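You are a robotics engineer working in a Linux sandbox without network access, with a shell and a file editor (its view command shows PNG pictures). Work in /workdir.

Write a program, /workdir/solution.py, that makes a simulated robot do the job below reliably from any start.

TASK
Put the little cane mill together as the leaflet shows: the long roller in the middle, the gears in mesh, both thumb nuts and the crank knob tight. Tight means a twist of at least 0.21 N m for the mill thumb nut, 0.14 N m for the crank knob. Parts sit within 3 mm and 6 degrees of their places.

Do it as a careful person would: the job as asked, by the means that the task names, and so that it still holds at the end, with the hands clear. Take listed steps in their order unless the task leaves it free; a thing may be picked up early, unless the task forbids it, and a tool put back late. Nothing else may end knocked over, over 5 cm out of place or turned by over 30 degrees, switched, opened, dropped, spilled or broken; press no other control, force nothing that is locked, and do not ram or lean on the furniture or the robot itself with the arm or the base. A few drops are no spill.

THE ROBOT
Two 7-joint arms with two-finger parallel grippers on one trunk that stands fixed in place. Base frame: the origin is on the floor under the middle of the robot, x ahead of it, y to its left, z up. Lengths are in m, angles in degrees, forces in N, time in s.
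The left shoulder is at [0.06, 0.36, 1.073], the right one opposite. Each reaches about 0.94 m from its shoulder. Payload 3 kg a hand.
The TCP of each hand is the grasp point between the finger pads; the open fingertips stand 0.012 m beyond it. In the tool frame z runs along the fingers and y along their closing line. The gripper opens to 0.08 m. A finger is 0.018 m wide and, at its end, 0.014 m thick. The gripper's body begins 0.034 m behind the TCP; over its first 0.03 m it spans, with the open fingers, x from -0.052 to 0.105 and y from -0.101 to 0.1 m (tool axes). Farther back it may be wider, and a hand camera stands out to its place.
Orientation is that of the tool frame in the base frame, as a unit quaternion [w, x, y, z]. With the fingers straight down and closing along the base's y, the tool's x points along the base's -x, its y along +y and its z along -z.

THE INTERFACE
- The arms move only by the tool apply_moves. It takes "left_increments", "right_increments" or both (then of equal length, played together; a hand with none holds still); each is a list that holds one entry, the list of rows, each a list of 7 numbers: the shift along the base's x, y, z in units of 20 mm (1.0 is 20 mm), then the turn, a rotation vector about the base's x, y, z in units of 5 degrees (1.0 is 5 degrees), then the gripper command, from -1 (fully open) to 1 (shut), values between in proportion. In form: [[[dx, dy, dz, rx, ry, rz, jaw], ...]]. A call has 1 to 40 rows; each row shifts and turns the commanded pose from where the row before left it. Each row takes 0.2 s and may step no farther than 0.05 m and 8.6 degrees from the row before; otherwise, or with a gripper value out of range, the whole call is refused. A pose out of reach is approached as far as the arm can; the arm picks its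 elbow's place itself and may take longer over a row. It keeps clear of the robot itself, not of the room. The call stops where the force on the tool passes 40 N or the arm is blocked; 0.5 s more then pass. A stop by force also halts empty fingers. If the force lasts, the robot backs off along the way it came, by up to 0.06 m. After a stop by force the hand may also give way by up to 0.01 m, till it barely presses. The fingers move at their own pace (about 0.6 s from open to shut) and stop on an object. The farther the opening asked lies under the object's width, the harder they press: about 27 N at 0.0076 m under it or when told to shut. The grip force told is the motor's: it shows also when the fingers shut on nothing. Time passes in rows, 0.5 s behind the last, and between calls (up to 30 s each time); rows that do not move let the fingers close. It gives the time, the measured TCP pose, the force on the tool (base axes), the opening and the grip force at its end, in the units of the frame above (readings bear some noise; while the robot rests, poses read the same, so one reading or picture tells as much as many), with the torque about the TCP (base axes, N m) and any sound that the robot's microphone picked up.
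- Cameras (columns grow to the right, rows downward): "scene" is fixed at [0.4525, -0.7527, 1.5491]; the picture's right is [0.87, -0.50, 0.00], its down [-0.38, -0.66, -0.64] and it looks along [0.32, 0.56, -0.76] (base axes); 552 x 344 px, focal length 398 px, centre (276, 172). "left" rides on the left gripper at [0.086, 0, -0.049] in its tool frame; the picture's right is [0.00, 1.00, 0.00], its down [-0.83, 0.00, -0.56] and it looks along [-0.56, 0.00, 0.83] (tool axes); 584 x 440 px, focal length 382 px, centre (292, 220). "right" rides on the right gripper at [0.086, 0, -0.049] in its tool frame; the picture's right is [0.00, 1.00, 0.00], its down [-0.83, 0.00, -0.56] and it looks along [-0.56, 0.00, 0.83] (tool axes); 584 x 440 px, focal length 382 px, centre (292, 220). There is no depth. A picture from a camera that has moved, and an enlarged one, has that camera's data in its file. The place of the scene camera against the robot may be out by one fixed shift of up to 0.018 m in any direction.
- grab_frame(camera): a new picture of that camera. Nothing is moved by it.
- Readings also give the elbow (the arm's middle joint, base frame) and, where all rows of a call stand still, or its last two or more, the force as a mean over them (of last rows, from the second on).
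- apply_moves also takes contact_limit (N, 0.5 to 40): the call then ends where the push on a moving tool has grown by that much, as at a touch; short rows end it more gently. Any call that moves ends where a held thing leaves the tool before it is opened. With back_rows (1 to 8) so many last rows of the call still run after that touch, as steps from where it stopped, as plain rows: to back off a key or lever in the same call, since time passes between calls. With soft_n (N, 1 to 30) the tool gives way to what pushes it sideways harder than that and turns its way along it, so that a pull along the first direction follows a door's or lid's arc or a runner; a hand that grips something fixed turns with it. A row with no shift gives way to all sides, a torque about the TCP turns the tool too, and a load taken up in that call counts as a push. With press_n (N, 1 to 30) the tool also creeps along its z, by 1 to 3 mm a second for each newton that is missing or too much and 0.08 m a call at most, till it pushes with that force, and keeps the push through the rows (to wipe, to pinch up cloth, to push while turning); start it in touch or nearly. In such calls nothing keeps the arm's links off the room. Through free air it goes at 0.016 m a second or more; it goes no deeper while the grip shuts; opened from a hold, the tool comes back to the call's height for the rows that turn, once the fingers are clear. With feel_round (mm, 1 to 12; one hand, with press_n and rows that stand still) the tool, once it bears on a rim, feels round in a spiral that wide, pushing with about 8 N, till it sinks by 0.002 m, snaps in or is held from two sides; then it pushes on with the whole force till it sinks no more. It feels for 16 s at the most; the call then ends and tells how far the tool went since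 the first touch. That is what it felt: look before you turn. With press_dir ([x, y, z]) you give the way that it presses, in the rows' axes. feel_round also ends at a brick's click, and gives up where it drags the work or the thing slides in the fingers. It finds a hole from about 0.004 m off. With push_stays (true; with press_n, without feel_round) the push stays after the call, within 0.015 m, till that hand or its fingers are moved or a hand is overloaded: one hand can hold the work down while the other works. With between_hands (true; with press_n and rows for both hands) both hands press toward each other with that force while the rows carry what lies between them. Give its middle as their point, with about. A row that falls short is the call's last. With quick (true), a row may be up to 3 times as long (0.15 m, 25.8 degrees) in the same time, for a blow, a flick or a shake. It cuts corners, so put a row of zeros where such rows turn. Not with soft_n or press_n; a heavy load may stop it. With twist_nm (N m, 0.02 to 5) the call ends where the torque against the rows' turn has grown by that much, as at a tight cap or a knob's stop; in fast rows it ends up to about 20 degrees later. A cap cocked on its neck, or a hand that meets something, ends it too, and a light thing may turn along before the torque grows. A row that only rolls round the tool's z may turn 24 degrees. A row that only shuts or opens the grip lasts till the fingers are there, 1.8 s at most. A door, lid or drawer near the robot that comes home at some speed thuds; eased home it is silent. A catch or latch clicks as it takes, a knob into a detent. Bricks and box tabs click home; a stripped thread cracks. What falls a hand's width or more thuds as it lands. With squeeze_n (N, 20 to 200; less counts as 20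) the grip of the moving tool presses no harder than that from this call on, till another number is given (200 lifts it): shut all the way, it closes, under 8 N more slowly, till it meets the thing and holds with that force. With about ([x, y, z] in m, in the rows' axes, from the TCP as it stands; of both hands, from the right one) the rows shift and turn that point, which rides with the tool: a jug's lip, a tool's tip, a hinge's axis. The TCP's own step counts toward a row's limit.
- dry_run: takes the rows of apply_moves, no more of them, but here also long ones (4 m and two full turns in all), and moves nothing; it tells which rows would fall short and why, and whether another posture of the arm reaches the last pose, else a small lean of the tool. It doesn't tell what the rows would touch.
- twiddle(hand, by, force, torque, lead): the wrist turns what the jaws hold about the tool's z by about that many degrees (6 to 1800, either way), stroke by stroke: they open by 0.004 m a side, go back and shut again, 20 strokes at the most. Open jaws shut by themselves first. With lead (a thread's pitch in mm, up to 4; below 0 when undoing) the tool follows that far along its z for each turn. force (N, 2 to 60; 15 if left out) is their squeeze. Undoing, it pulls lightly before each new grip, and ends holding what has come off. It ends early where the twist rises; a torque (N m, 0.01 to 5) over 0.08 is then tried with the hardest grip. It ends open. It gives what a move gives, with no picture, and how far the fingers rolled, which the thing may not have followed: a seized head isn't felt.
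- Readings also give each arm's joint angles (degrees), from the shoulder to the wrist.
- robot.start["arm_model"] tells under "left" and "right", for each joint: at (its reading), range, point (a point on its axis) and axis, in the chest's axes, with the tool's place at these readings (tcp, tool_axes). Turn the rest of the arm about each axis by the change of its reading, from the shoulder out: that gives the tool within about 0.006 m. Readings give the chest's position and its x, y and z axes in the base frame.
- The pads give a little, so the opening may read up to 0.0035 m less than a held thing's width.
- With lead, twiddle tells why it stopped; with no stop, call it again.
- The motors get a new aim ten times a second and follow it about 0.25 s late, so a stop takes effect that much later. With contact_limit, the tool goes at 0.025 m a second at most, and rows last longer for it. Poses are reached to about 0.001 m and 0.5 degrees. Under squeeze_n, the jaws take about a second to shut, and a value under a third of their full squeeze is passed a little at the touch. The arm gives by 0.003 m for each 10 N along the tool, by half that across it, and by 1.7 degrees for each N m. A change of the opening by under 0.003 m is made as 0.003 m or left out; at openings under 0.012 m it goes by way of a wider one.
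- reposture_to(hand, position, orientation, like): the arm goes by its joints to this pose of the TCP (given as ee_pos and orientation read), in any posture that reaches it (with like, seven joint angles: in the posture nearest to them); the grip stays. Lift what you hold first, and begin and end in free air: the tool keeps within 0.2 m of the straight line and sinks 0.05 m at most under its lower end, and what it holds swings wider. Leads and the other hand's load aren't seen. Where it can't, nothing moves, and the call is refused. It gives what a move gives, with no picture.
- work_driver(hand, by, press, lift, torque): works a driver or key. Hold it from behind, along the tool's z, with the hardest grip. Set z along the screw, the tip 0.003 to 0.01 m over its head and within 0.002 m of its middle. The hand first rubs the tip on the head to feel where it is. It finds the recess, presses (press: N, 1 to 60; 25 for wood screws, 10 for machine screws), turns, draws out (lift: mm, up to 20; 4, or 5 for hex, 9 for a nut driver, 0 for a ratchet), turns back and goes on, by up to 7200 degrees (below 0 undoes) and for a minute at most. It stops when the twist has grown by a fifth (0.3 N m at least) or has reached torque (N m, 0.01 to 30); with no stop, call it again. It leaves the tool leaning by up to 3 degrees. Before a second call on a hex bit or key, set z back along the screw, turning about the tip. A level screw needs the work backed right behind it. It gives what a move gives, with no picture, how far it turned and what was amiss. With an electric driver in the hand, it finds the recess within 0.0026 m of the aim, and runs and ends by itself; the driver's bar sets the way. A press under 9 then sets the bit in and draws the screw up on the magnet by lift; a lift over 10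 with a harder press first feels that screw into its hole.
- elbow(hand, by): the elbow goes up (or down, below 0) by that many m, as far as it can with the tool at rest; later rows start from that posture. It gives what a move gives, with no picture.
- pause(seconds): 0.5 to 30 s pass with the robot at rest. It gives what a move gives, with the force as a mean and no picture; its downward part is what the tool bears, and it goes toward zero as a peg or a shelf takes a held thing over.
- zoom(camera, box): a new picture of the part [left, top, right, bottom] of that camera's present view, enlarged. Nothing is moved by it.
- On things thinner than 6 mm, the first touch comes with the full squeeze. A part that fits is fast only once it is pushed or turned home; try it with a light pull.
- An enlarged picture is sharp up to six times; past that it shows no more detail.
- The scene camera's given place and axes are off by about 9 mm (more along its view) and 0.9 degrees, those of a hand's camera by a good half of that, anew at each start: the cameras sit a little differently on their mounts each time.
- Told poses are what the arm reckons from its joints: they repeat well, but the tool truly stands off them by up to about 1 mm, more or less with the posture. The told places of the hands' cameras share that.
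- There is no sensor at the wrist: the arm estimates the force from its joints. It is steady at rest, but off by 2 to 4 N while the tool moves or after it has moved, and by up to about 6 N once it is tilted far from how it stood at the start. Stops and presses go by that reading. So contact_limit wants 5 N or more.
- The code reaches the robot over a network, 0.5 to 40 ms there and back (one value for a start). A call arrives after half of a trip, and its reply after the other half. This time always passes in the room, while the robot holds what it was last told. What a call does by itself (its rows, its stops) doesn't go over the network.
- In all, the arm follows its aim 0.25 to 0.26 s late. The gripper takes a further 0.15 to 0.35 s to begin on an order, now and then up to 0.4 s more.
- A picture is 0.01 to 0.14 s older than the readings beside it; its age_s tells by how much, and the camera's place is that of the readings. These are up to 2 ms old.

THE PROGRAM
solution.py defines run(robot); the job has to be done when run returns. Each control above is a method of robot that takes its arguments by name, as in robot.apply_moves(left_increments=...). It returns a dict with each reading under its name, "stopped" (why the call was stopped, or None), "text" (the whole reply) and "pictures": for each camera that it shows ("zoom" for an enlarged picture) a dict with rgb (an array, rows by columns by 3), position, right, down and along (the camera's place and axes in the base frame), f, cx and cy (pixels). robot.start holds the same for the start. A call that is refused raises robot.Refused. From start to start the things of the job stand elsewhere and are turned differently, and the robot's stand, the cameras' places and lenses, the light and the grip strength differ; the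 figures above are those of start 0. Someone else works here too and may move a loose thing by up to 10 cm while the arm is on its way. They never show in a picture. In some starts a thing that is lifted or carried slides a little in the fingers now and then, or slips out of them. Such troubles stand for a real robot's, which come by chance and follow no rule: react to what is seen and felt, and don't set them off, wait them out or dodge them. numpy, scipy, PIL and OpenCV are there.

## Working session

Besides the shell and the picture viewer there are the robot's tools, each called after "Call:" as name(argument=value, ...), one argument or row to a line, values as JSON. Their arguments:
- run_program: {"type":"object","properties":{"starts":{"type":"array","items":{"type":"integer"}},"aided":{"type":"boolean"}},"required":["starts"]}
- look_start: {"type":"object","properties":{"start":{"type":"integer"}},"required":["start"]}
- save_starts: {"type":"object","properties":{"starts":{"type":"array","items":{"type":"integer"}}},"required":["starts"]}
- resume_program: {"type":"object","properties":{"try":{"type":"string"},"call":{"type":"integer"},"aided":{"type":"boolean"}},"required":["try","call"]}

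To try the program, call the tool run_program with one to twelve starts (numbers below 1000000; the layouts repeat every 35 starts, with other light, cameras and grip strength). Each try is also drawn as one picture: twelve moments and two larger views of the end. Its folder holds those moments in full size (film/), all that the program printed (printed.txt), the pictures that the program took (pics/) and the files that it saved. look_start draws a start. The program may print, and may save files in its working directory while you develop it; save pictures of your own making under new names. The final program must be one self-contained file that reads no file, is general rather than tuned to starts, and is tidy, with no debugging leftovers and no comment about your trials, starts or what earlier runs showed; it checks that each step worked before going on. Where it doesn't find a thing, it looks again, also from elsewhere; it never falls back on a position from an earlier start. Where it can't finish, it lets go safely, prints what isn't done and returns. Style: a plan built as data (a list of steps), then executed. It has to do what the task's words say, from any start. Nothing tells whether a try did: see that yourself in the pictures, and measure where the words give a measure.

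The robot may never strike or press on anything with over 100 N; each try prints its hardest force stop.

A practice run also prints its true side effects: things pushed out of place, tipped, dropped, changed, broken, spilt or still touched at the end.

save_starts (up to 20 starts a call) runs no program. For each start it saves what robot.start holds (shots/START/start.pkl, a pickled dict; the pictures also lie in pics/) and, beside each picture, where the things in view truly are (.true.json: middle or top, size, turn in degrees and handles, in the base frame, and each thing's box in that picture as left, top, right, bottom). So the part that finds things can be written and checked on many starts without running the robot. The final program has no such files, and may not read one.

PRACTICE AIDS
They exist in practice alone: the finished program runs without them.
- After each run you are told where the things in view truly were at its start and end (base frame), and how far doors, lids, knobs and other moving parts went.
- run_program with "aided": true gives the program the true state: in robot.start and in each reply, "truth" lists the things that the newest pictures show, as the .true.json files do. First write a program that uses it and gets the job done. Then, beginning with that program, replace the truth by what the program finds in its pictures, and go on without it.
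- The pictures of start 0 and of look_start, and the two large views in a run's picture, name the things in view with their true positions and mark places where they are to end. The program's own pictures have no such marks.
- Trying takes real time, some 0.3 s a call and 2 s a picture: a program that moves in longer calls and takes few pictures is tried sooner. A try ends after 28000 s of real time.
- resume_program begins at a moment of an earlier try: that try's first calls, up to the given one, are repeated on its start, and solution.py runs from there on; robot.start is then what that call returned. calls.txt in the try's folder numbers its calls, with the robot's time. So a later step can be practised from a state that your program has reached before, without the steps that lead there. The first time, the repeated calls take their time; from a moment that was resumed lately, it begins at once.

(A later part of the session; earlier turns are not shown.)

```bash
cd /workdir && cat src/gz_strays.py; ls runs/077_start82/pics/*.png | wc -l; ls runs/077_start82/pics | tail -130 | grep png | tr '\n' ' '
```

```text
# ---------------------------------------------------------------- parts that have gone astray

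ROUND = [turn('z', yaw) for yaw in range(0, 360, 15)]
TEETH, SIDES, FACES = ROUND[1::2], ROUND[::12], [turn('x', 90), turn('x', -90)]
HOLDS = {  # where a part can be gripped however it lies: its width, the x and z there (mm), and the hand's turns
    BUSH: [(26, 0, 11, ROUND), (26, 0, 14, ROUND), (18, 0, 9, FACES)],
    NUT: [(30, 0, 5, ROUND), (30, 0, 9, ROUND), (14, 0, 7, FACES)],
    KNOB: [(28, 0, 8, ROUND), (17, 0, 8.5, FACES)],
    GEAR: [(47.3, 0, 7, TEETH), (14, 0, 7, FACES)],
    SPACER: [(20, 0, z, ROUND) for z in (16, 46, 76)],
    **{roller: [(9.8, 0, 117, ROUND[::6]), *[(40, 0, z, ROUND) for z in (30, 52, 75)]] for roller in ROLLERS},
    PLATE: [(width, x, 5, ways) for x in (-20, 20) for width, ways in ((40, SIDES), (10, FACES))],
    CRANK: [(21, 74, 42, ROUND), (16, 40, 11, SIDES), (7.4, 40, 11, FACES), (15, 0, 7.5, FACES)]}
RIGHTS_ITSELF = {BUSH: 25, NUT: 36, KNOB: 40, GEAR: 45, PLATE: 10, CRANK: 8}  # from this lean, when let go
STANDS = {SHORT_ROLLER: 0.016, LONG_ROLLER: 0.016, SPACER: 0.04, PLATE: 0.008, CRANK: 0.008}  # the depth of their stands
TURNED_OVER = (BUSH, NUT, KNOB)  # what can come to rest upside down
TILE = 0.06  # the side of the squares in which the table is searched
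FARTHEST = 0.96  # beyond this no hand gets at a part
SURE = 5.5  # the evidence at which a search ends


class Lost(Trouble):
    """A part can't be found or can't be got at."""


def ranked(views, seeds, known, reach, least):
    """The seeds fitted to these views, each with its evidence, the likeliest first.

    Left out are those of which a view shows less than the least share, parts already known, and a roller
    that looks more like one of the other length.
    """
    def weigh(things):
        shares, counts = np.transpose([view.evidence(one, known) for view, one in zip(views, things)])
        return (shares - 0.55) @ np.sqrt(counts), shares.min()

    found = []
    for seed in seeds:
        thing = settle_freely(views[-1], seed, known, reach, views[:-1])[0]
        eased = [settle(view, thing, (0.5, 0.5, 0.5, 0.7, 0.7, 0.7), others=known)[0] for view in views]
        kin = ROLLERS if thing.shape in ROLLERS else [thing.shape]
        evidence, share = weigh(eased)
        is_known = any(separation(thing, Thing(thing.shape, other.pose)) < 0.008 for other in known if other.shape in kin)
        is_other = len(views) > 1 and any(weigh([Thing(shape, one.pose) for one in eased])[0] > evidence + 0.3 for shape in kin)
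        if share > least and thing.hull[:, 2].min() > TABLE - 0.02 / len(views) ** 2 and not is_known and not is_other:
            found.append((evidence, thing))
    return sorted(found, key=first, reverse=True)


def second_view(bench, hand, thing, before, known):
    """An enlarged picture of the part from another side than before, or None if the hand gets to no such place."""
    def worth(pose):
        camera = hand.camera_at(pose)
        change = np.linalg.norm(unit(camera.eye - thing.middle) - unit(before.eye - thing.middle))
        return len(camera.visible([thing], known)) * min(change, 0.6) * (1 - pose[2, 2] * 3) * (hand.strain(pose) < 0.8)

    poses = [hand.facing(thing.middle, yaw, tilt, 0.28) for yaw in range(-120, 121, 30) for tilt in (-20, -8, 8, 24)]
    best = max(poses, key=worth)
    if not worth(best):
        return None
    bench.hover(hand, best)
    return hand.look(thing.hull, margin=0.015)


def confirm(bench, hand, view, seeds):
    """The parts that the seeds turn out to be when seen enlarged from two sides, each with its evidence."""
    known, leads, found = bench.mill + bench.loose, [], []
    seeds = [seed for seed in seeds if view.shows(seed.middle, 10)]
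    for _, thing in ranked([view], seeds[:12], known, 0.7, 0.7 * CONVINCING):
        if len(leads) < 3 and all(separation(thing, lead) > 0.025 for lead, _, _ in leads):
            close = hand.look(thing.hull, margin=0.01)
            rivals = [seed for seed in seeds if separation(thing, seed) < 0.015][:5]
            leads.append((thing, close, ranked([close], [thing, *rivals], known, 1.0, 0.85 * CONVINCING)[:3]))
    for _, close, rivals in leads:
        if rivals and all(evidence < SURE for evidence, _ in found):
            second = second_view(bench, hand, rivals[0][1], close, known)
            found += ranked([close, second], [thing for _, thing in rivals], known, 0.7, CONVINCING)[:1] if second else []
    return found


def search(bench, shape, hints=()):
    """Looks for a part that is not accounted for, first where it was last seen, then all over the table."""
    around = bench.last_seen[:2]
    grid = sorted(itertools.product((0.64, 0.86), np.arange(-0.7, 0.6, 0.21)), key=lambda spot: np.linalg.norm(around - spot))
    stations = [(around + (ahead, 0), yaw) for ahead, yaw in ((0.02, 0), (0.06, 70), (0.06, -70))] + [(spot, 0) for spot in grid]
    floor = np.array(list(itertools.product(np.arange(TABLE_EDGE, FARTHEST, TILE), np.arange(-0.85, 0.8, TILE), [TRAY + 0.004])))
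    decks = [part for part in bench.mill if part.shape is PLATE]
    spots = np.vstack([floor, *[apply(deck.pose, [x * MM, 0, 0.018]) for deck in decks for x in range(-120, 121, 60)]])
    found = []
    for (x, y), yaw in stations:
        hand = min(bench.hands.values(), key=lambda one: abs(one.shoulder[1] - y) + (9 if one.held else 0))
        hand.jaws(WIDEST)
        view, known = bench.view_of(hand, (min(x, 0.9), y, TRAY), 0.33, yaw), bench.mill + bench.loose
        standing = [thing for thing, _ in candidates(view, shape, LEVELS.get(shape, TRAY), most=10)
                    if not any(overlap(thing, other) for other in known)]
        near = spots[view.shows(spots, -15) & (np.linalg.norm(spots - view.eye, axis=1) < 0.5)]
        seeds = standing[:2] + [Thing(shape, pose) for pose in hints] + strays(view, shape, near, known, TILE)
        found += confirm(bench, hand, view, seeds)
        if any(evidence > SURE for evidence, _ in found):
            break
    thing = max(found, key=first, default=(0, None))[1]
    return Thing(shape, upright(thing.pose)) if thing and lean_of(thing.pose) < 3.5 else thing


def find_the_fallen(bench):
    """Searches for the parts that the survey did not find standing, so that the hands keep clear of them."""
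    for name, stock in STOCK.items():
        for shape in filter(bench.misses, stock):
            bench.last_seen = bench.trays[name].mean(0)
            thing = search(bench, shape)
            bench.loose += [thing] if thing else []


def is_on_mill(bench, thing):
    return bool((np.abs(apply(inverse(bench.base), thing.middle)[:2]) < (0.12, 0.055)).all())


def is_handy(bench, hand, thing):
    """Whether the part stands upright, off the mill, where this hand can take it in its usual way."""
    if lean_of(thing.pose) > 9 or thing.hull[:, 2].min() > TRAY + 0.02 or is_on_mill(bench, thing):
        return False
    grip, here = GRIPS[thing.shape], nearby(bench.obstacles(but=thing), thing.pose)
    return any(awkwardness(hand, pose @ tool, grip.width * MM + 2 * GAP, here) < 10
               for tool in grip.poses() for pose in turns(thing.pose, thing.shape.period))


def clears_floor(tool, width, floor):
    """Whether the fingers stay off that level, and the rest of the hand off the trays' rims."""
    return apply(tool, corners(finger_boxes(width)))[:, 2].min() > floor + 0.0005 and \
        apply(tool, corners(HAND_BOXES))[:, 2].min() > TRAY + 0.011


def any_holds(thing):
    """The widths, and the tool's poses in the part's frame, at which it can be gripped as it lies."""
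    floor = thing.hull[:, 2].min()
    for width, x, z, ways in HOLDS[thing.shape]:
        for way, tilt in itertools.product(ways, range(-180, 180, 6)):
            axes = way @ tool_axes(0, tilt)
            _, closing, pointing = (thing.pose[:3, :3] @ axes)[2]
            if pointing > -0.64 or abs(closing) > 0.45:
                continue
            for back in (0, 0.004, 0.008, 0.011)[:3 if ways is ROUND and abs(closing) > 0.14 else 4]:
                tool = frame(np.array([x, 0, z]) * MM - back * axes[:, 2], axes)
                if clears_floor(thing.pose @ tool, width * MM + 2 * GAP, floor) and clearance(tool, None, thing.shape.hull) > 0.002:
                    yield width * MM, tool
                    break


def setting_down(shape, tool, width, lying):
    """The penalties and the part's poses, at yaw 0 on a floor at 0, in which the tool can set it down."""
    for tilt in range(-60, 61, 3):
        pose = frame(rotation=tool_axes(0, tilt) @ tool[:3, :3].T)
        pose = shifted(pose, -apply(pose, shape.hull)[:, 2].min() * UP)
        lean, most = lean_of(pose), RIGHTS_ITSELF.get(shape, 0)
        if clears_floor(shifted(pose @ tool, TRAY * UP), width + 2 * GAP, TRAY):
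            if lean < most:
                yield lean / most + abs(tilt) / 90, pose
            elif lean < 9:
                level = shifted(upright(pose), -pose[2, 3] * UP)
                yield lean / 9, level
            elif lying and abs(lean - 90) < 20:
                yield 4 + abs(lean - 90) / 20 + abs(tilt) / 90 + 100 * apply(pose, shape.middle)[2], pose


def next_holds(shape, pose):
    """The widths and the tool's poses, in the part's frame, by which a part that rests like this is taken next."""
    if lean_of(pose) < 45:
        return [(GRIPS[shape].width * MM, turned @ tool) for tool in GRIPS[shape].poses() for turned in turns(np.eye(4), shape.period)]
    return [(width, tool) for width, tool in any_holds(Thing(shape, shifted(pose, TRAY * UP)))
            if any(setting_down(shape, tool, width, lying=False))]


def free_places(bench, shape, pose, but):
    """The penalties, poses and stands' depths at which a part can rest like this: on a tray or beside one."""
    vacant = [home for home in bench.homes if not any(overlap(home, thing) for thing in bench.loose if thing is not but)]
    for home in vacant:
        if home.shape is shape and shape in STANDS and lean_of(pose) < 0.1:
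            yield from ((0, seat, STANDS[shape]) for seat in turns(home.pose, shape.period if shape in (PLATE, CRANK) else 0))
    if shape in ROLLERS and lean_of(pose) < 45:
        return
    stands = [home.hull[home.hull[:, 2] < TRAY + 0.025] for home in bench.homes if home.shape in STANDS]
    clutter = cKDTree(np.vstack([bench.obstacles(but), *stands]))
    spots = [(0.5 * (home.shape is not shape), (*home.pose[:2, 3], TRAY)) for home in vacant if home.shape not in STANDS]
    for outline, x, gap in itertools.product(bench.trays.values(), (0.63, 0.68, 0.73, 0.78), (0.04, 0.08)):
        spots += [(1, (x, y, TABLE)) for y in (outline[:, 1].min() - gap, outline[:, 1].max() + gap)]
    centred = shifted(pose, -apply(pose, shape.middle) * [1, 1, 0])
    for (penalty, spot), yaw in itertools.product(spots, range(0, 360, 30)):
        seat = flat(*spot, yaw) @ centred
        hull = apply(seat, shape.hull[::5])
        inside = np.max([[cv2.pointPolygonTest(outline, point[:2], True) for point in hull] for outline in bench.trays.values()], 0)
        level = inside.min() > 0.01 if spot[2] == TRAY else -0.13 < inside.min() and inside.max() < -0.012
        if level and hull[:, 0].min() > TABLE_EDGE + 0.025 and clutter.query(hull)[0].min() > 0.01:
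            yield penalty, seat, 0.0


def resting_place(bench, hand, shape, tool, width, pose, but=None):
    """The cost, the pose and the stand's depth of the best place for a part that is set down like this.

    From 10 on, the part could not be taken again from there.
    """
    others, holds, places = bench.obstacles(but), next_holds(shape, pose), []
    for penalty, seat, depth in free_places(bench, shape, pose, but):
        cost = awkwardness(hand, seat @ tool, width + 2 * GAP, nearby(others, seat))
        places += [(penalty + cost + bench.whim(), seat, depth)] if cost < 10 else []
    places.sort(key=first)
    standing = lean_of(pose) < 45
    takers = [one for one in bench.hands.values() if shape in STOCK[one.name] or not standing]
    for cost, seat, depth in places[:40]:
        rest, here = upright(seat) if standing else seat, nearby(others, seat)
        if any(awkwardness(taker, rest @ hold, span + 2 * GAP, here) < 1.3 for span, hold in holds for taker in takers):
            return min(cost, 9), seat, depth
    return (10, *places[0][1:]) if places else (99, None, 0)


def set_down(bench, hand, seat, depth):
    """Carries the load to that pose, in a stand of that depth or on a tray, and lets go."""
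    hover = shifted(seat, (depth + HOVER) * UP)
    bench.travel(hand, hover @ inverse(hand.held.pose))
    if depth and gauge(hand, bench.loose):
        hand.home_in(hover @ inverse(hand.held.pose), pace=0.005, spin=3)
    (feed if depth else lower)(hand, seat, depth + 0.004)
    release(bench, hand)


def turn_over(bench, hand):
    """Passes the load, held upside down, to the other hand, which takes it from its top. Returns that hand."""
    other, shape = bench.other(hand), hand.held.shape
    grip = GRIPS[shape]
    gauge(hand, [])
    meeting = frame((0.62, 0, 1.1), turn('x', -90 * hand.side) @ FINGERS_DOWN)
    tool = hand.held.pose @ next(grip.poses())
    crosswise = min(turns(tool, 3), key=lambda pose: np.linalg.norm(pose[:3, 0] - (0, hand.side, 0)))
    other.jaws(grip.width * MM + 2 * GAP)
    bench.park(other)
    bench.park(hand)
    hand.home_in(meeting)
    goal = hand.pose @ crosswise
    other.home_in(goal @ frame(-0.08 * UP), goal @ frame(-0.025 * UP))
    if other.go(goal, pace=0.005, contact_limit=9) or not other.closes_on(grip.width * MM):
        other.jaws(grip.width * MM + 2 * GAP)
        other.move(goal @ frame(-0.08 * UP))
        bench.park(other)
        raise Trouble(f'the hands do not meet at the {shape.name}')
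    other.hold(hand.load)
    hand.let_go(hand.width + 2 * GAP)
    hand.move(meeting @ frame(-0.1 * UP), pace=0.02)
    bench.park(hand)
    bench.park(other)
    gauge(other, [])
    return other


def put_away(bench, hand):
    """Sets down what the hand holds, upright if it can."""
    if hand.held.pose[2, 2] > 0.6 and hand.held.shape in TURNED_OVER:
        hand = turn_over(bench, hand)
    shape, tool = hand.held.shape, inverse(hand.held.pose)
    ways = sorted(setting_down(shape, tool, hand.width, True), key=first)[:3]
    _, seat, depth = min((resting_place(bench, hand, shape, tool, hand.width, pose) for _, pose in ways),
                         key=first, default=(99, None, 0))
    if seat is None:
        raise Trouble(f'there is no place for the {shape.name}')
    set_down(bench, hand, seat, depth)


def lay_down(bench, hand):
    """Lowers the load over the hand's tray till it touches anything, and lets go."""
    bench.hover(hand, frame((*bench.trays[hand.name].mean(0), 0.95), tool_axes(0)))
    hand.go(shifted(hand.aim, (TRAY - hand.position[2]) * UP), pace=0.005, contact_limit=8)
    release(bench, hand)


def ways_to_take(bench, thing, swivel):
    """The hands, widths and holds that get at the part, with the pose in which they would set it down, best first."""
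    shape, options = thing.shape, []
    here = nearby(bench.obstacles(but=None if swivel else thing), thing.pose)
    for width, tool in any_holds(thing):
        goal, opening = swivelled(thing.pose @ tool, swivel), opening_for(width, swivel)
        _, closing, pointing = goal[2, :3]
        if not clears_floor(goal, opening, thing.hull[:, 2].min()):
            continue
        ways = [(0, None)] if lean_of(thing.pose) > 150 else sorted(setting_down(shape, tool, width, True), key=first)[:1]
        for (penalty, pose), hand in itertools.product(ways, bench.hands.values()):
            cost = awkwardness(hand, goal, opening, here) + bench.whim()
            if cost < 10:
                options.append((cost + penalty + pointing + 2 * abs(closing) + (shape not in STOCK[hand.name]),
                                hand, width, tool, pose))
    return [option[1:] for option in sorted(options, key=first)]


def set_right(bench, thing):
    """Moves the part to a free place: upright if one grip or a change of hands allows that, else on its side.

    Returns False if no hand gets at it.
    """
    for swivel in (0, 20, -20, 35, -35, 50, -50):
        for hand, width, tool, pose in ways_to_take(bench, thing, swivel)[:40]:
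            goal = swivelled(thing.pose @ tool, swivel)
            cost, seat, depth = (0, None, 0) if pose is None else resting_place(bench, hand, thing.shape, tool, width, pose, thing)
            if cost >= 10:
                continue
            bench.park(bench.other(hand))
            stops = [goal] if pose is None else [goal, seat @ tool]
            if hand.can_reach(*[shifted(stop, height * UP) for stop in stops for height in (0.12, 0, 0.12)]):
                take(bench, hand, thing, tool, width, swivel)
                if pose is None:
                    put_away(bench, hand)
                else:
                    set_down(bench, hand, seat, depth)
                return True
    return False

236
585_zoom.png 586_zoom.png 591_right.png 592_zoom.png 594_zoom.png 595_zoom.png 600_right.png 601_zoom.png 602_zoom.png 603_zoom.png 614_right.png 620_left.png 621_zoom.png 623_zoom.png 628_left.png 633_left.png 634_zoom.png 635_zoom.png 636_zoom.png 641_left.png 642_zoom.png 647_zoom.png 652_left.png 653_zoom.png 654_zoom.png 655_zoom.png 661_right.png 662_zoom.png 668_left.png 669_zoom.png 671_zoom.png 676_right.png 682_left.png 683_zoom.png 684_zoom.png 685_zoom.png 690_right.png 691_zoom.png 693_zoom.png 694_zoom.png 699_left.png 700_zoom.png 701_zoom.png 706_right.png 707_zoom.png 708_zoom.png 709_zoom.png 714_left.png 715_zoom.png 721_right.png 722_zoom.png 723_zoom.png 724_zoom.png 729_right.png 730_zoom.png 731_zoom.png 732_zoom.png 737_right.png 738_zoom.png 739_zoom.png 744_zoom.png 749_right.png 750_zoom.png 751_zoom.png 752_zoom.png 
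```

```bash
cd /workdir && cat src/h_steps.py
```

```text
# ---------------------------------------------------------------- the kinds of step

OFFSET_YAWS, SQUARE_YAWS = tuple(range(15, 360, 30)), (0, 90, 180, 270)
SEATED = (0.005, 0.005, 0.0035)  # how far off a seated part may appear; one that has missed its seat stands high


@dataclass
class Fit:
    """One part goes to its seat, x along the row and level over the table (mm).

    entry is the height over the seat at which it first meets the mill, onto the shape that it meets,
    mark the radius and the level of what it meets on that, and yaws the turns at which it may sit.
    """
    hand: str
    shape: Shape
    x: float
    level: float
    entry: float
    onto: Shape
    mark: tuple
    yaws: tuple = tuple(range(0, 360, 15))

    @property
    def name(self):
        return f'fit the {self.shape.name} at {self.x:+} mm, {self.level} mm up'

    def seat(self, bench, yaw=0):
        return bench.base @ flat(self.x * MM, 0, self.level * MM, yaw)

    def choices(self, bench):
        return self.yaws

    def hover(self, seat):
        return shifted(seat, (self.entry * MM + HOVER) * UP)

    def marked(self, bench):
        return apply(bench.base, ring(self.mark[0], self.mark[1] + 0.5, self.x)[:, :3])

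    def receiver(self, bench):
        """The fitted part that this one goes onto; None for the base."""
        return None if self.onto is BASE else bench.fitted_at([self.onto], 0 if self.onto is PLATE else self.x)

    def is_seated(self, bench, thing):
        off = inverse(self.seat(bench)) @ thing.pose
        return (np.abs(off[:3, 3]) < SEATED).all() and lean_of(off) < 9

    def note_seated(self, bench, pose):
        bench.fitted.append(Thing(self.shape, flat(self.x * MM, 0, self.level * MM, yaw_of(inverse(bench.base) @ pose))))

    def own(self, bench):
        """The part that this step has fitted, or None."""
        return next((part for part in bench.fitted if part.shape is self.shape
                     and np.abs(part.pose[:3, 3] / MM - (self.x, 0, self.level)).max() < 12), None)

    def review(self, bench):
        """Strikes the part off the mill if it stood free in the base and is now seen there from no side."""
        hand, part = bench.hands[self.hand], self.own(bench)
        if part and self.shape is not SPACER and part is bench.fitted_at([BUSH, *ROLLERS], self.x):
            thing = bench.placed(part)
            for yaw in (0, 60, -60):
                bench.face(hand, thing.middle, 0.28, yaw)
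                seen, share = settle_freely(hand.look(thing.hull), thing, bench.rest_of_mill(part), 0.6)
                if share > CONVINCING and separation(seen, thing) < 0.008:
                    return
            bench.fitted.remove(part)
            bench.last_seen = thing.middle

    def gather(self, bench):
        """Finds the parts of this shape that have gone astray and sets them right, unless one sits in the seat."""
        hand, searching = bench.hands[self.hand], True
        for _ in range(6):
            if searching and bench.misses(self.shape):
                hints = [shifted(self.seat(bench, yaw), share * self.entry * MM * UP)
                         for yaw in self.choices(bench)[:3 if self.shape.period else 1] for share in (0, 0.5, 1)]
                thing = search(bench, self.shape, hints)
                if thing and self.is_seated(bench, thing):
                    return self.note_seated(bench, thing.pose)
                searching = thing is not None
                bench.loose += [thing] if thing else []
            astray = [thing for thing in bench.known(self.shape) if not is_handy(bench, hand, thing)]
            if not any(set_right(bench, thing) for thing in astray):
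                break
        if not bench.known(self.shape):
            raise Lost(f'no {self.shape.name} is to be found')
        for thing in astray:
            if thing in bench.loose and (is_on_mill(bench, thing) or astray == bench.known(self.shape)):
                bench.forget(thing)
                raise Lost(f'the {self.shape.name} lies where no hand can set it right')

    def choose(self, bench, hand):
        """The part to take, the tool's pose on it and the yaw at which to seat it."""
        grip, mill = GRIPS[self.shape], bench.mill
        width = grip.width * MM + 2 * GAP
        there = nearby(bench.obstacles(), self.seat(bench))
        things = [thing for thing in bench.known(self.shape) if is_handy(bench, hand, thing)]

        def cost_of_seating(tool, yaw):
            seat = self.seat(bench, yaw)
            cost = awkwardness(hand, seat @ tool, width - GAP, there) + bench.whim()
            if cost < 10:
                camera = hand.camera_at(self.hover(seat) @ tool)
                for weight, points in ((6, Thing(self.shape, self.hover(seat)).top), (2, self.marked(bench))):
                    cost += weight * (1 - camera.unhidden(points, mill).mean())
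            return cost

        options = []
        for tool in grip.poses():
            seating, yaw = min((cost_of_seating(tool, yaw), yaw) for yaw in self.choices(bench))
            for thing in things:
                here = nearby(bench.obstacles(but=thing), thing.pose)
                options += [(seating + awkwardness(hand, pose @ tool, width, here) + 6 * (1 + tool[2, 2]) + bench.whim(),
                             thing, pose, tool, yaw) for pose in turns(thing.pose, self.shape.period)]
        if not options:
            raise Trouble(f'no {self.shape.name} is to be had')
        _, thing, thing.pose, tool, yaw = min(options, key=first)
        return thing, tool, yaw

    def sight(self, bench, hand, yaw):
        """Measures the mill from where the hand will bring the part. Returns the seat."""
        spot = np.array([self.x, 0, self.mark[1]])
        if bench.refit(hand.look(), (4, 4, 3, 0, 0, 1), spot) < 0.6 * CONVINCING:
            raise Trouble('the mill is not where it was')
        return self.sight_closely(bench, hand, yaw) if self.mark[0] < STUD else self.seat(bench, yaw)

    def sight_closely(self, bench, hand, yaw):
        part, mark = self.receiver(bench), self.marked(bench)
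        view = hand.look(mark, margin=0.012)
        motion, share = fit(view, [bench.placed(part) if part else bench.mill[0]], view.facing(mark.mean(0)),
                            (1, 1, 0.1, 0, 0, 0), (2, 2, 0, 0, 0, 0), bench.rest_of_mill(part), grain=0.3)
        return motion @ self.seat(bench, yaw) if share > 0.8 * CONVINCING else self.seat(bench, yaw)

    def insert(self, bench, hand, seat):
        return feed(hand, seat, self.entry * MM)

    def check(self, bench, hand, seat):
        thing = Thing(self.shape, seat)
        view, top = hand.look(thing.hull), self.shape.height * UP
        seen, share = settle(view, thing, (2, 2, 2, 1, 1, 3), (2, 2, 3, 0, 0, 0), bench.mill)
        if share < CONVINCING:
            seen, share = settle_freely(view, seen, bench.mill, 0.6)
        if share < CONVINCING or lean_of(seen.pose) > 9 or (np.abs(apply(seen.pose, top) - apply(seat, top)) > SEATED).any():
            raise Trouble(f'the {self.shape.name} is not seen in its seat')

    def __call__(self, bench):
        hand, width = bench.hands[self.hand], GRIPS[self.shape].width * MM
        if not self.own(bench):
            self.gather(bench)
        if self.own(bench):
            return
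        thing, tool, yaw = self.choose(bench, hand)
        hand.jaws(width + 2 * GAP)
        bench.travel(hand, self.hover(self.seat(bench, yaw)) @ tool)
        seat = self.sight(bench, hand, yaw)
        take(bench, hand, thing, tool, width)
        for _ in range(3):
            bench.travel(hand, self.hover(seat) @ inverse(hand.held.pose))
            if not gauge(hand, bench.mill):
                raise Trouble(f'the {self.shape.name} does not sit well in the fingers')
            hand.home_in(self.hover(seat) @ inverse(hand.held.pose), pace=0.005, spin=3)
            if self.insert(bench, hand, seat):
                break
        else:
            raise Trouble(f'the {self.shape.name} does not go in')
        seat = flat(*seat[:3, 3], yaw_of(hand.load.pose))
        release(bench, hand)
        self.check(bench, hand, seat)
        self.note_seated(bench, seat)


@dataclass
class FitOnSquare(Fit):
    """The part goes onto a roller's square as that stands."""

    def choices(self, bench):
        return yaw_of(self.receiver(bench).pose) + np.array(SQUARE_YAWS)

    def sight_closely(self, bench, hand, yaw):
        part, seat = self.receiver(bench), self.seat(bench, yaw)
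        roller = bench.placed(part)
        view = hand.look(roller.hull[roller.hull[:, 2] > seat[2, 3] - 0.005])
        seen, share = settle_turned(view, roller, (1, 1, 0.5, 0, 0, 10), bench.rest_of_mill(part), 15)
        if share < CONVINCING:
            raise Trouble("the roller's square is not to be seen")
        bench.correct(part, seen)
        return flat(*seen.pose[:2, 3], seat[2, 3], yaw_of(seat) + wrap(yaw_of(seen.pose) - yaw_of(seat), 90))


@dataclass
class FitInMesh(FitOnSquare):
    """The gears go on in the order of x. Each is turned into mesh with the last one, and then drawn back
    as far as the roller's play goes, to leave room for the next."""

    def partners(self, bench):
        return [part for part in bench.fitted if part.shape is GEAR][-1:]

    def sight_closely(self, bench, hand, yaw):
        for part in self.partners(bench):
            gear = bench.placed(part)
            seen, share = settle(hand.look(gear.hull), gear, (1, 1, 0.5, 0, 0, 5), (1.5, 1.5, 0, 0, 0, 15),
                                 bench.rest_of_mill(part), 0.4)
            if share > CONVINCING:
                bench.correct(part, seen)
        return super().sight_closely(bench, hand, yaw)

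    def miss(self, bench, seat):
        """By how much a gear in this seat has to be turned to give the teeth most room."""
        other = bench.placed(self.partners(bench)[0]).pose
        bearing = np.degrees(np.arctan2(*(seat - other)[1::-1, 3]))
        return wrap(2 * bearing + 15 - yaw_of(other) - yaw_of(seat), 30)

    def mesh(self, bench, hand, seat):
        """Lowers the gear that is started on its square, turned and drawn aside in several ways till it goes down."""
        if not feed(hand, seat, self.entry * MM, GEAR.height - 0.001):
            return False
        miss, entry = self.miss(bench, seat), GEAR.height + 0.001
        for away, extra in ((1, 0), (0, 0), (1.6, 0), (0.7, 3), (0.7, -3), (1.4, 5), (1.4, -5)):
            aside = shifted(seat, away * MM * bench.base[:3, 0])
            beyond, wanted = (aside @ flat(0, 0, entry, yaw) @ inverse(hand.held.pose)
                              for yaw in (miss + extra + np.clip(miss, -5, 5), miss + extra))
            hand.go(frame((*hand.aim[:2, 3], wanted[2, 3]), hand.aim[:3, :3]), beyond, wanted, pace=0.004, spin=3)
            if abs(lower(hand, seat, entry)) < 0.0045:
                return True
        raise Trouble('the gear does not go into mesh')

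    def insert(self, bench, hand, seat):
        if not (self.mesh(bench, hand, seat) if self.partners(bench) else super().insert(bench, hand, seat)):
            return False
        if self.x < PITCH:
            hand.go(shifted(hand.pose, np.array([0, 0, 0.3 * MM]) - 1.5 * MM * bench.base[:3, 0]), pace=0.001)
        bench.correct(self.receiver(bench), hand.load)
        return True


@dataclass
class Tighten:
    """The part that rests on its thread is screwed down to its level (mm) with that pitch, and tightened (N m)."""
    hand: str
    shape: Shape
    x: float
    level: float
    pitch: float
    twist: float
    lift = 3.5

    @property
    def name(self):
        return f'tighten the {self.shape.name} at {self.x:+} mm'

    @property
    def opening(self):
        return GRIPS[self.shape].width * MM + 0.008

    def grip_point(self, place, level):
        return np.array([*place[:2], TABLE + level + (GRIPS[self.shape].tips + 12) * MM])

    def locate(self, bench, hand, yaw):
        """Looks at the part from just above. Returns where it is to be gripped once it is down, and how far that is."""
        part = bench.fitted_at([self.shape], self.x)
        thing = bench.placed(part)
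        hand.jaws(self.opening)
        bench.travel(hand, frame(self.grip_point(thing.pose[:3, 3], part.pose[2, 3] + 0.03), tool_axes(yaw)), margin=0.008)
        seen, share = settle(hand.look(thing.hull), thing, (1.5, 1.5, 3, 0, 0, 0), (4, 4, 9, 0, 0, 0), grain=0.4)
        if share < CONVINCING:
            raise Trouble(f'the {self.shape.name} is not on its thread')
        part.pose[2, 3] = max(seen.pose[2, 3] - TABLE, self.level * MM)
        return self.grip_point(seen.pose[:3, 3], self.level * MM), seen.pose[2, 3] - TABLE - self.level * MM

    def free_yaw(self, bench, hand):
        """The yaw about which the hand has most room to turn at the part."""
        spot = self.grip_point(apply(bench.base, [self.x * MM, 0, 0]), self.level * MM)
        obstacles = nearby(bench.obstacles(), frame(spot))
        obstacles = obstacles[obstacles[:, 2] > spot[2] + 0.01]
        middle = hand.middle_yaw(frame(spot, FINGERS_DOWN))
        return max(middle + np.arange(-90, 91, 10), key=lambda yaw: -abs(yaw - middle) * 1e-5 + min(
            clearance(frame(spot, tool_axes(yaw + extra)), None, obstacles) for extra in range(-30, 31, 10)))

    def run_down(self, bench, hand):
        """Spins the part with a light grip till it sinks no more, held high so that the hand clears its neighbours."""
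        before = np.inf
        for _ in range(9):
            spot, height = self.locate(bench, hand, self.free_yaw(bench, hand))
            if height < 0.002 and before - height < 0.0005:
                return
            hand.home_in(frame(spot + (max(height, 0) + self.lift * MM) * UP, hand.aim[:3, :3]), pace=0.008)
            stopped = hand.twiddle(np.clip((height / MM + 1) / self.pitch * 360, 400, 900), self.pitch)
            hand.rise(0.02)
            if stopped and height < 0.004:
                return
            before = height
        raise Trouble(f'the {self.shape.name} does not run down its thread')

    def stroke(self, hand, spot, start, end, spin):
        """Grips the part hard at one yaw, turns it to the other and lets go. Returns the twist that it bore there."""
        if hand.roll_to(start):
            raise Trouble(f'the hand met something beside the {self.shape.name}')
        hand.home_in(frame(spot, tool_axes(start)), pace=0.008)
        hand.jaws(0)
        if hand.width < self.opening - 0.014:
            raise Trouble(f'the fingers did not close on the {self.shape.name}')
        hand.roll_to(end, spin)
        loaded = hand.torque[2]
        hand.jaws(self.opening)
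        return loaded - hand.torque[2]

    def pull_tight(self, hand, spot, yaw):
        """Strokes so short that the pads' give bounds the twist, six to a rib of the knurling.

        The twist peaks once a rib and one reading may be well off, so the best two in a row count, as a mean over
        the ribs. Returns False if the part still runs free.
        """
        twists = []
        for rib in range(5):
            for end in yaw + np.arange(8, -22, -5):
                length = 4 + 48 * self.twist * min(1.0, 25 / hand.strength) ** 0.5
                twists.append(self.stroke(hand, spot, end + length, end, spin=2))
            if np.mean(twists[-6:]) < 0.04:
                return False
            around = np.reshape(twists, (-1, 6))[-3:].mean(0)
            peak = (around + np.roll(around, 1)).max() / 2
            if rib and peak > self.twist * (1.6, 1.3, 1.0, 0.85)[rib - 1]:
                return True
        raise Trouble(f'the {self.shape.name} does not get tight')

    def tighten(self, bench, hand):
        yaw = self.free_yaw(bench, hand)
        tight = self.pull_tight(hand, self.locate(bench, hand, yaw)[0], yaw)
        hand.rise(0.05)
        return tight

    def __call__(self, bench):
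        hand = bench.hands[self.hand]
        for _ in range(4):
            self.run_down(bench, hand)
            if self.tighten(bench, hand):
                return
        raise Trouble(f'the {self.shape.name} does not come to bear')


@dataclass
class TightenOnCrank(Tighten):
    """The crank would turn along, so it is brought round to that heading, where the other hand stands in its way."""
    heading: float = 120
    lift = 1

    def see_crank(self, bench, hand):
        part = bench.fitted_at([CRANK], 0)
        crank = bench.placed(part)
        view = bench.view_of(hand, crank.pose[:3, 3], 0.3)
        seen, share = settle_turned(view, crank, (2, 2, 1, 0, 0, 4), bench.rest_of_mill(part), 8)
        if share < 0.8 * CONVINCING:
            raise Trouble('the crank is not to be seen')
        bench.correct(part, seen)
        return seen.pose

    def bring_round(self, bench, hand):
        """Turns the crank by its knob till it points near the heading. Returns its pose."""
        for _ in range(12):
            crank = self.see_crank(bench, hand)
            ahead = (yaw_of(crank) - self.heading + 25) % 360 - 25
            if ahead < 25:
                return crank
            yaw = self.free_yaw(bench, hand)
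            spot, _ = self.locate(bench, hand, yaw)
            for _ in range(2):
                self.stroke(hand, spot, yaw + ahead / 4, yaw - ahead / 4, spin=8)
            hand.rise(0.05)
        raise Trouble('the crank does not come round')

    def tighten(self, bench, hand):
        helper = bench.other(hand)
        crank = self.bring_round(bench, hand)
        spot, _ = self.locate(bench, hand, yaw_of(crank))
        stop = frame(apply(crank, np.array([74, 0, 45]) * MM), tool_axes(yaw_of(crank) - 180, 55))
        before = stop @ frame(-0.09 * UP)
        helper.jaws(0.036)
        helper.move(before)
        if helper.go(stop, pace=0.005, contact_limit=8):
            raise Trouble("the fingers met the crank's handle")
        tight = self.pull_tight(hand, spot, hand.swing_and_yaw(hand.aim)[1])
        helper.jaws(0.05)
        helper.move(before, pace=0.015)
        hand.rise(0.05)
        return tight
```

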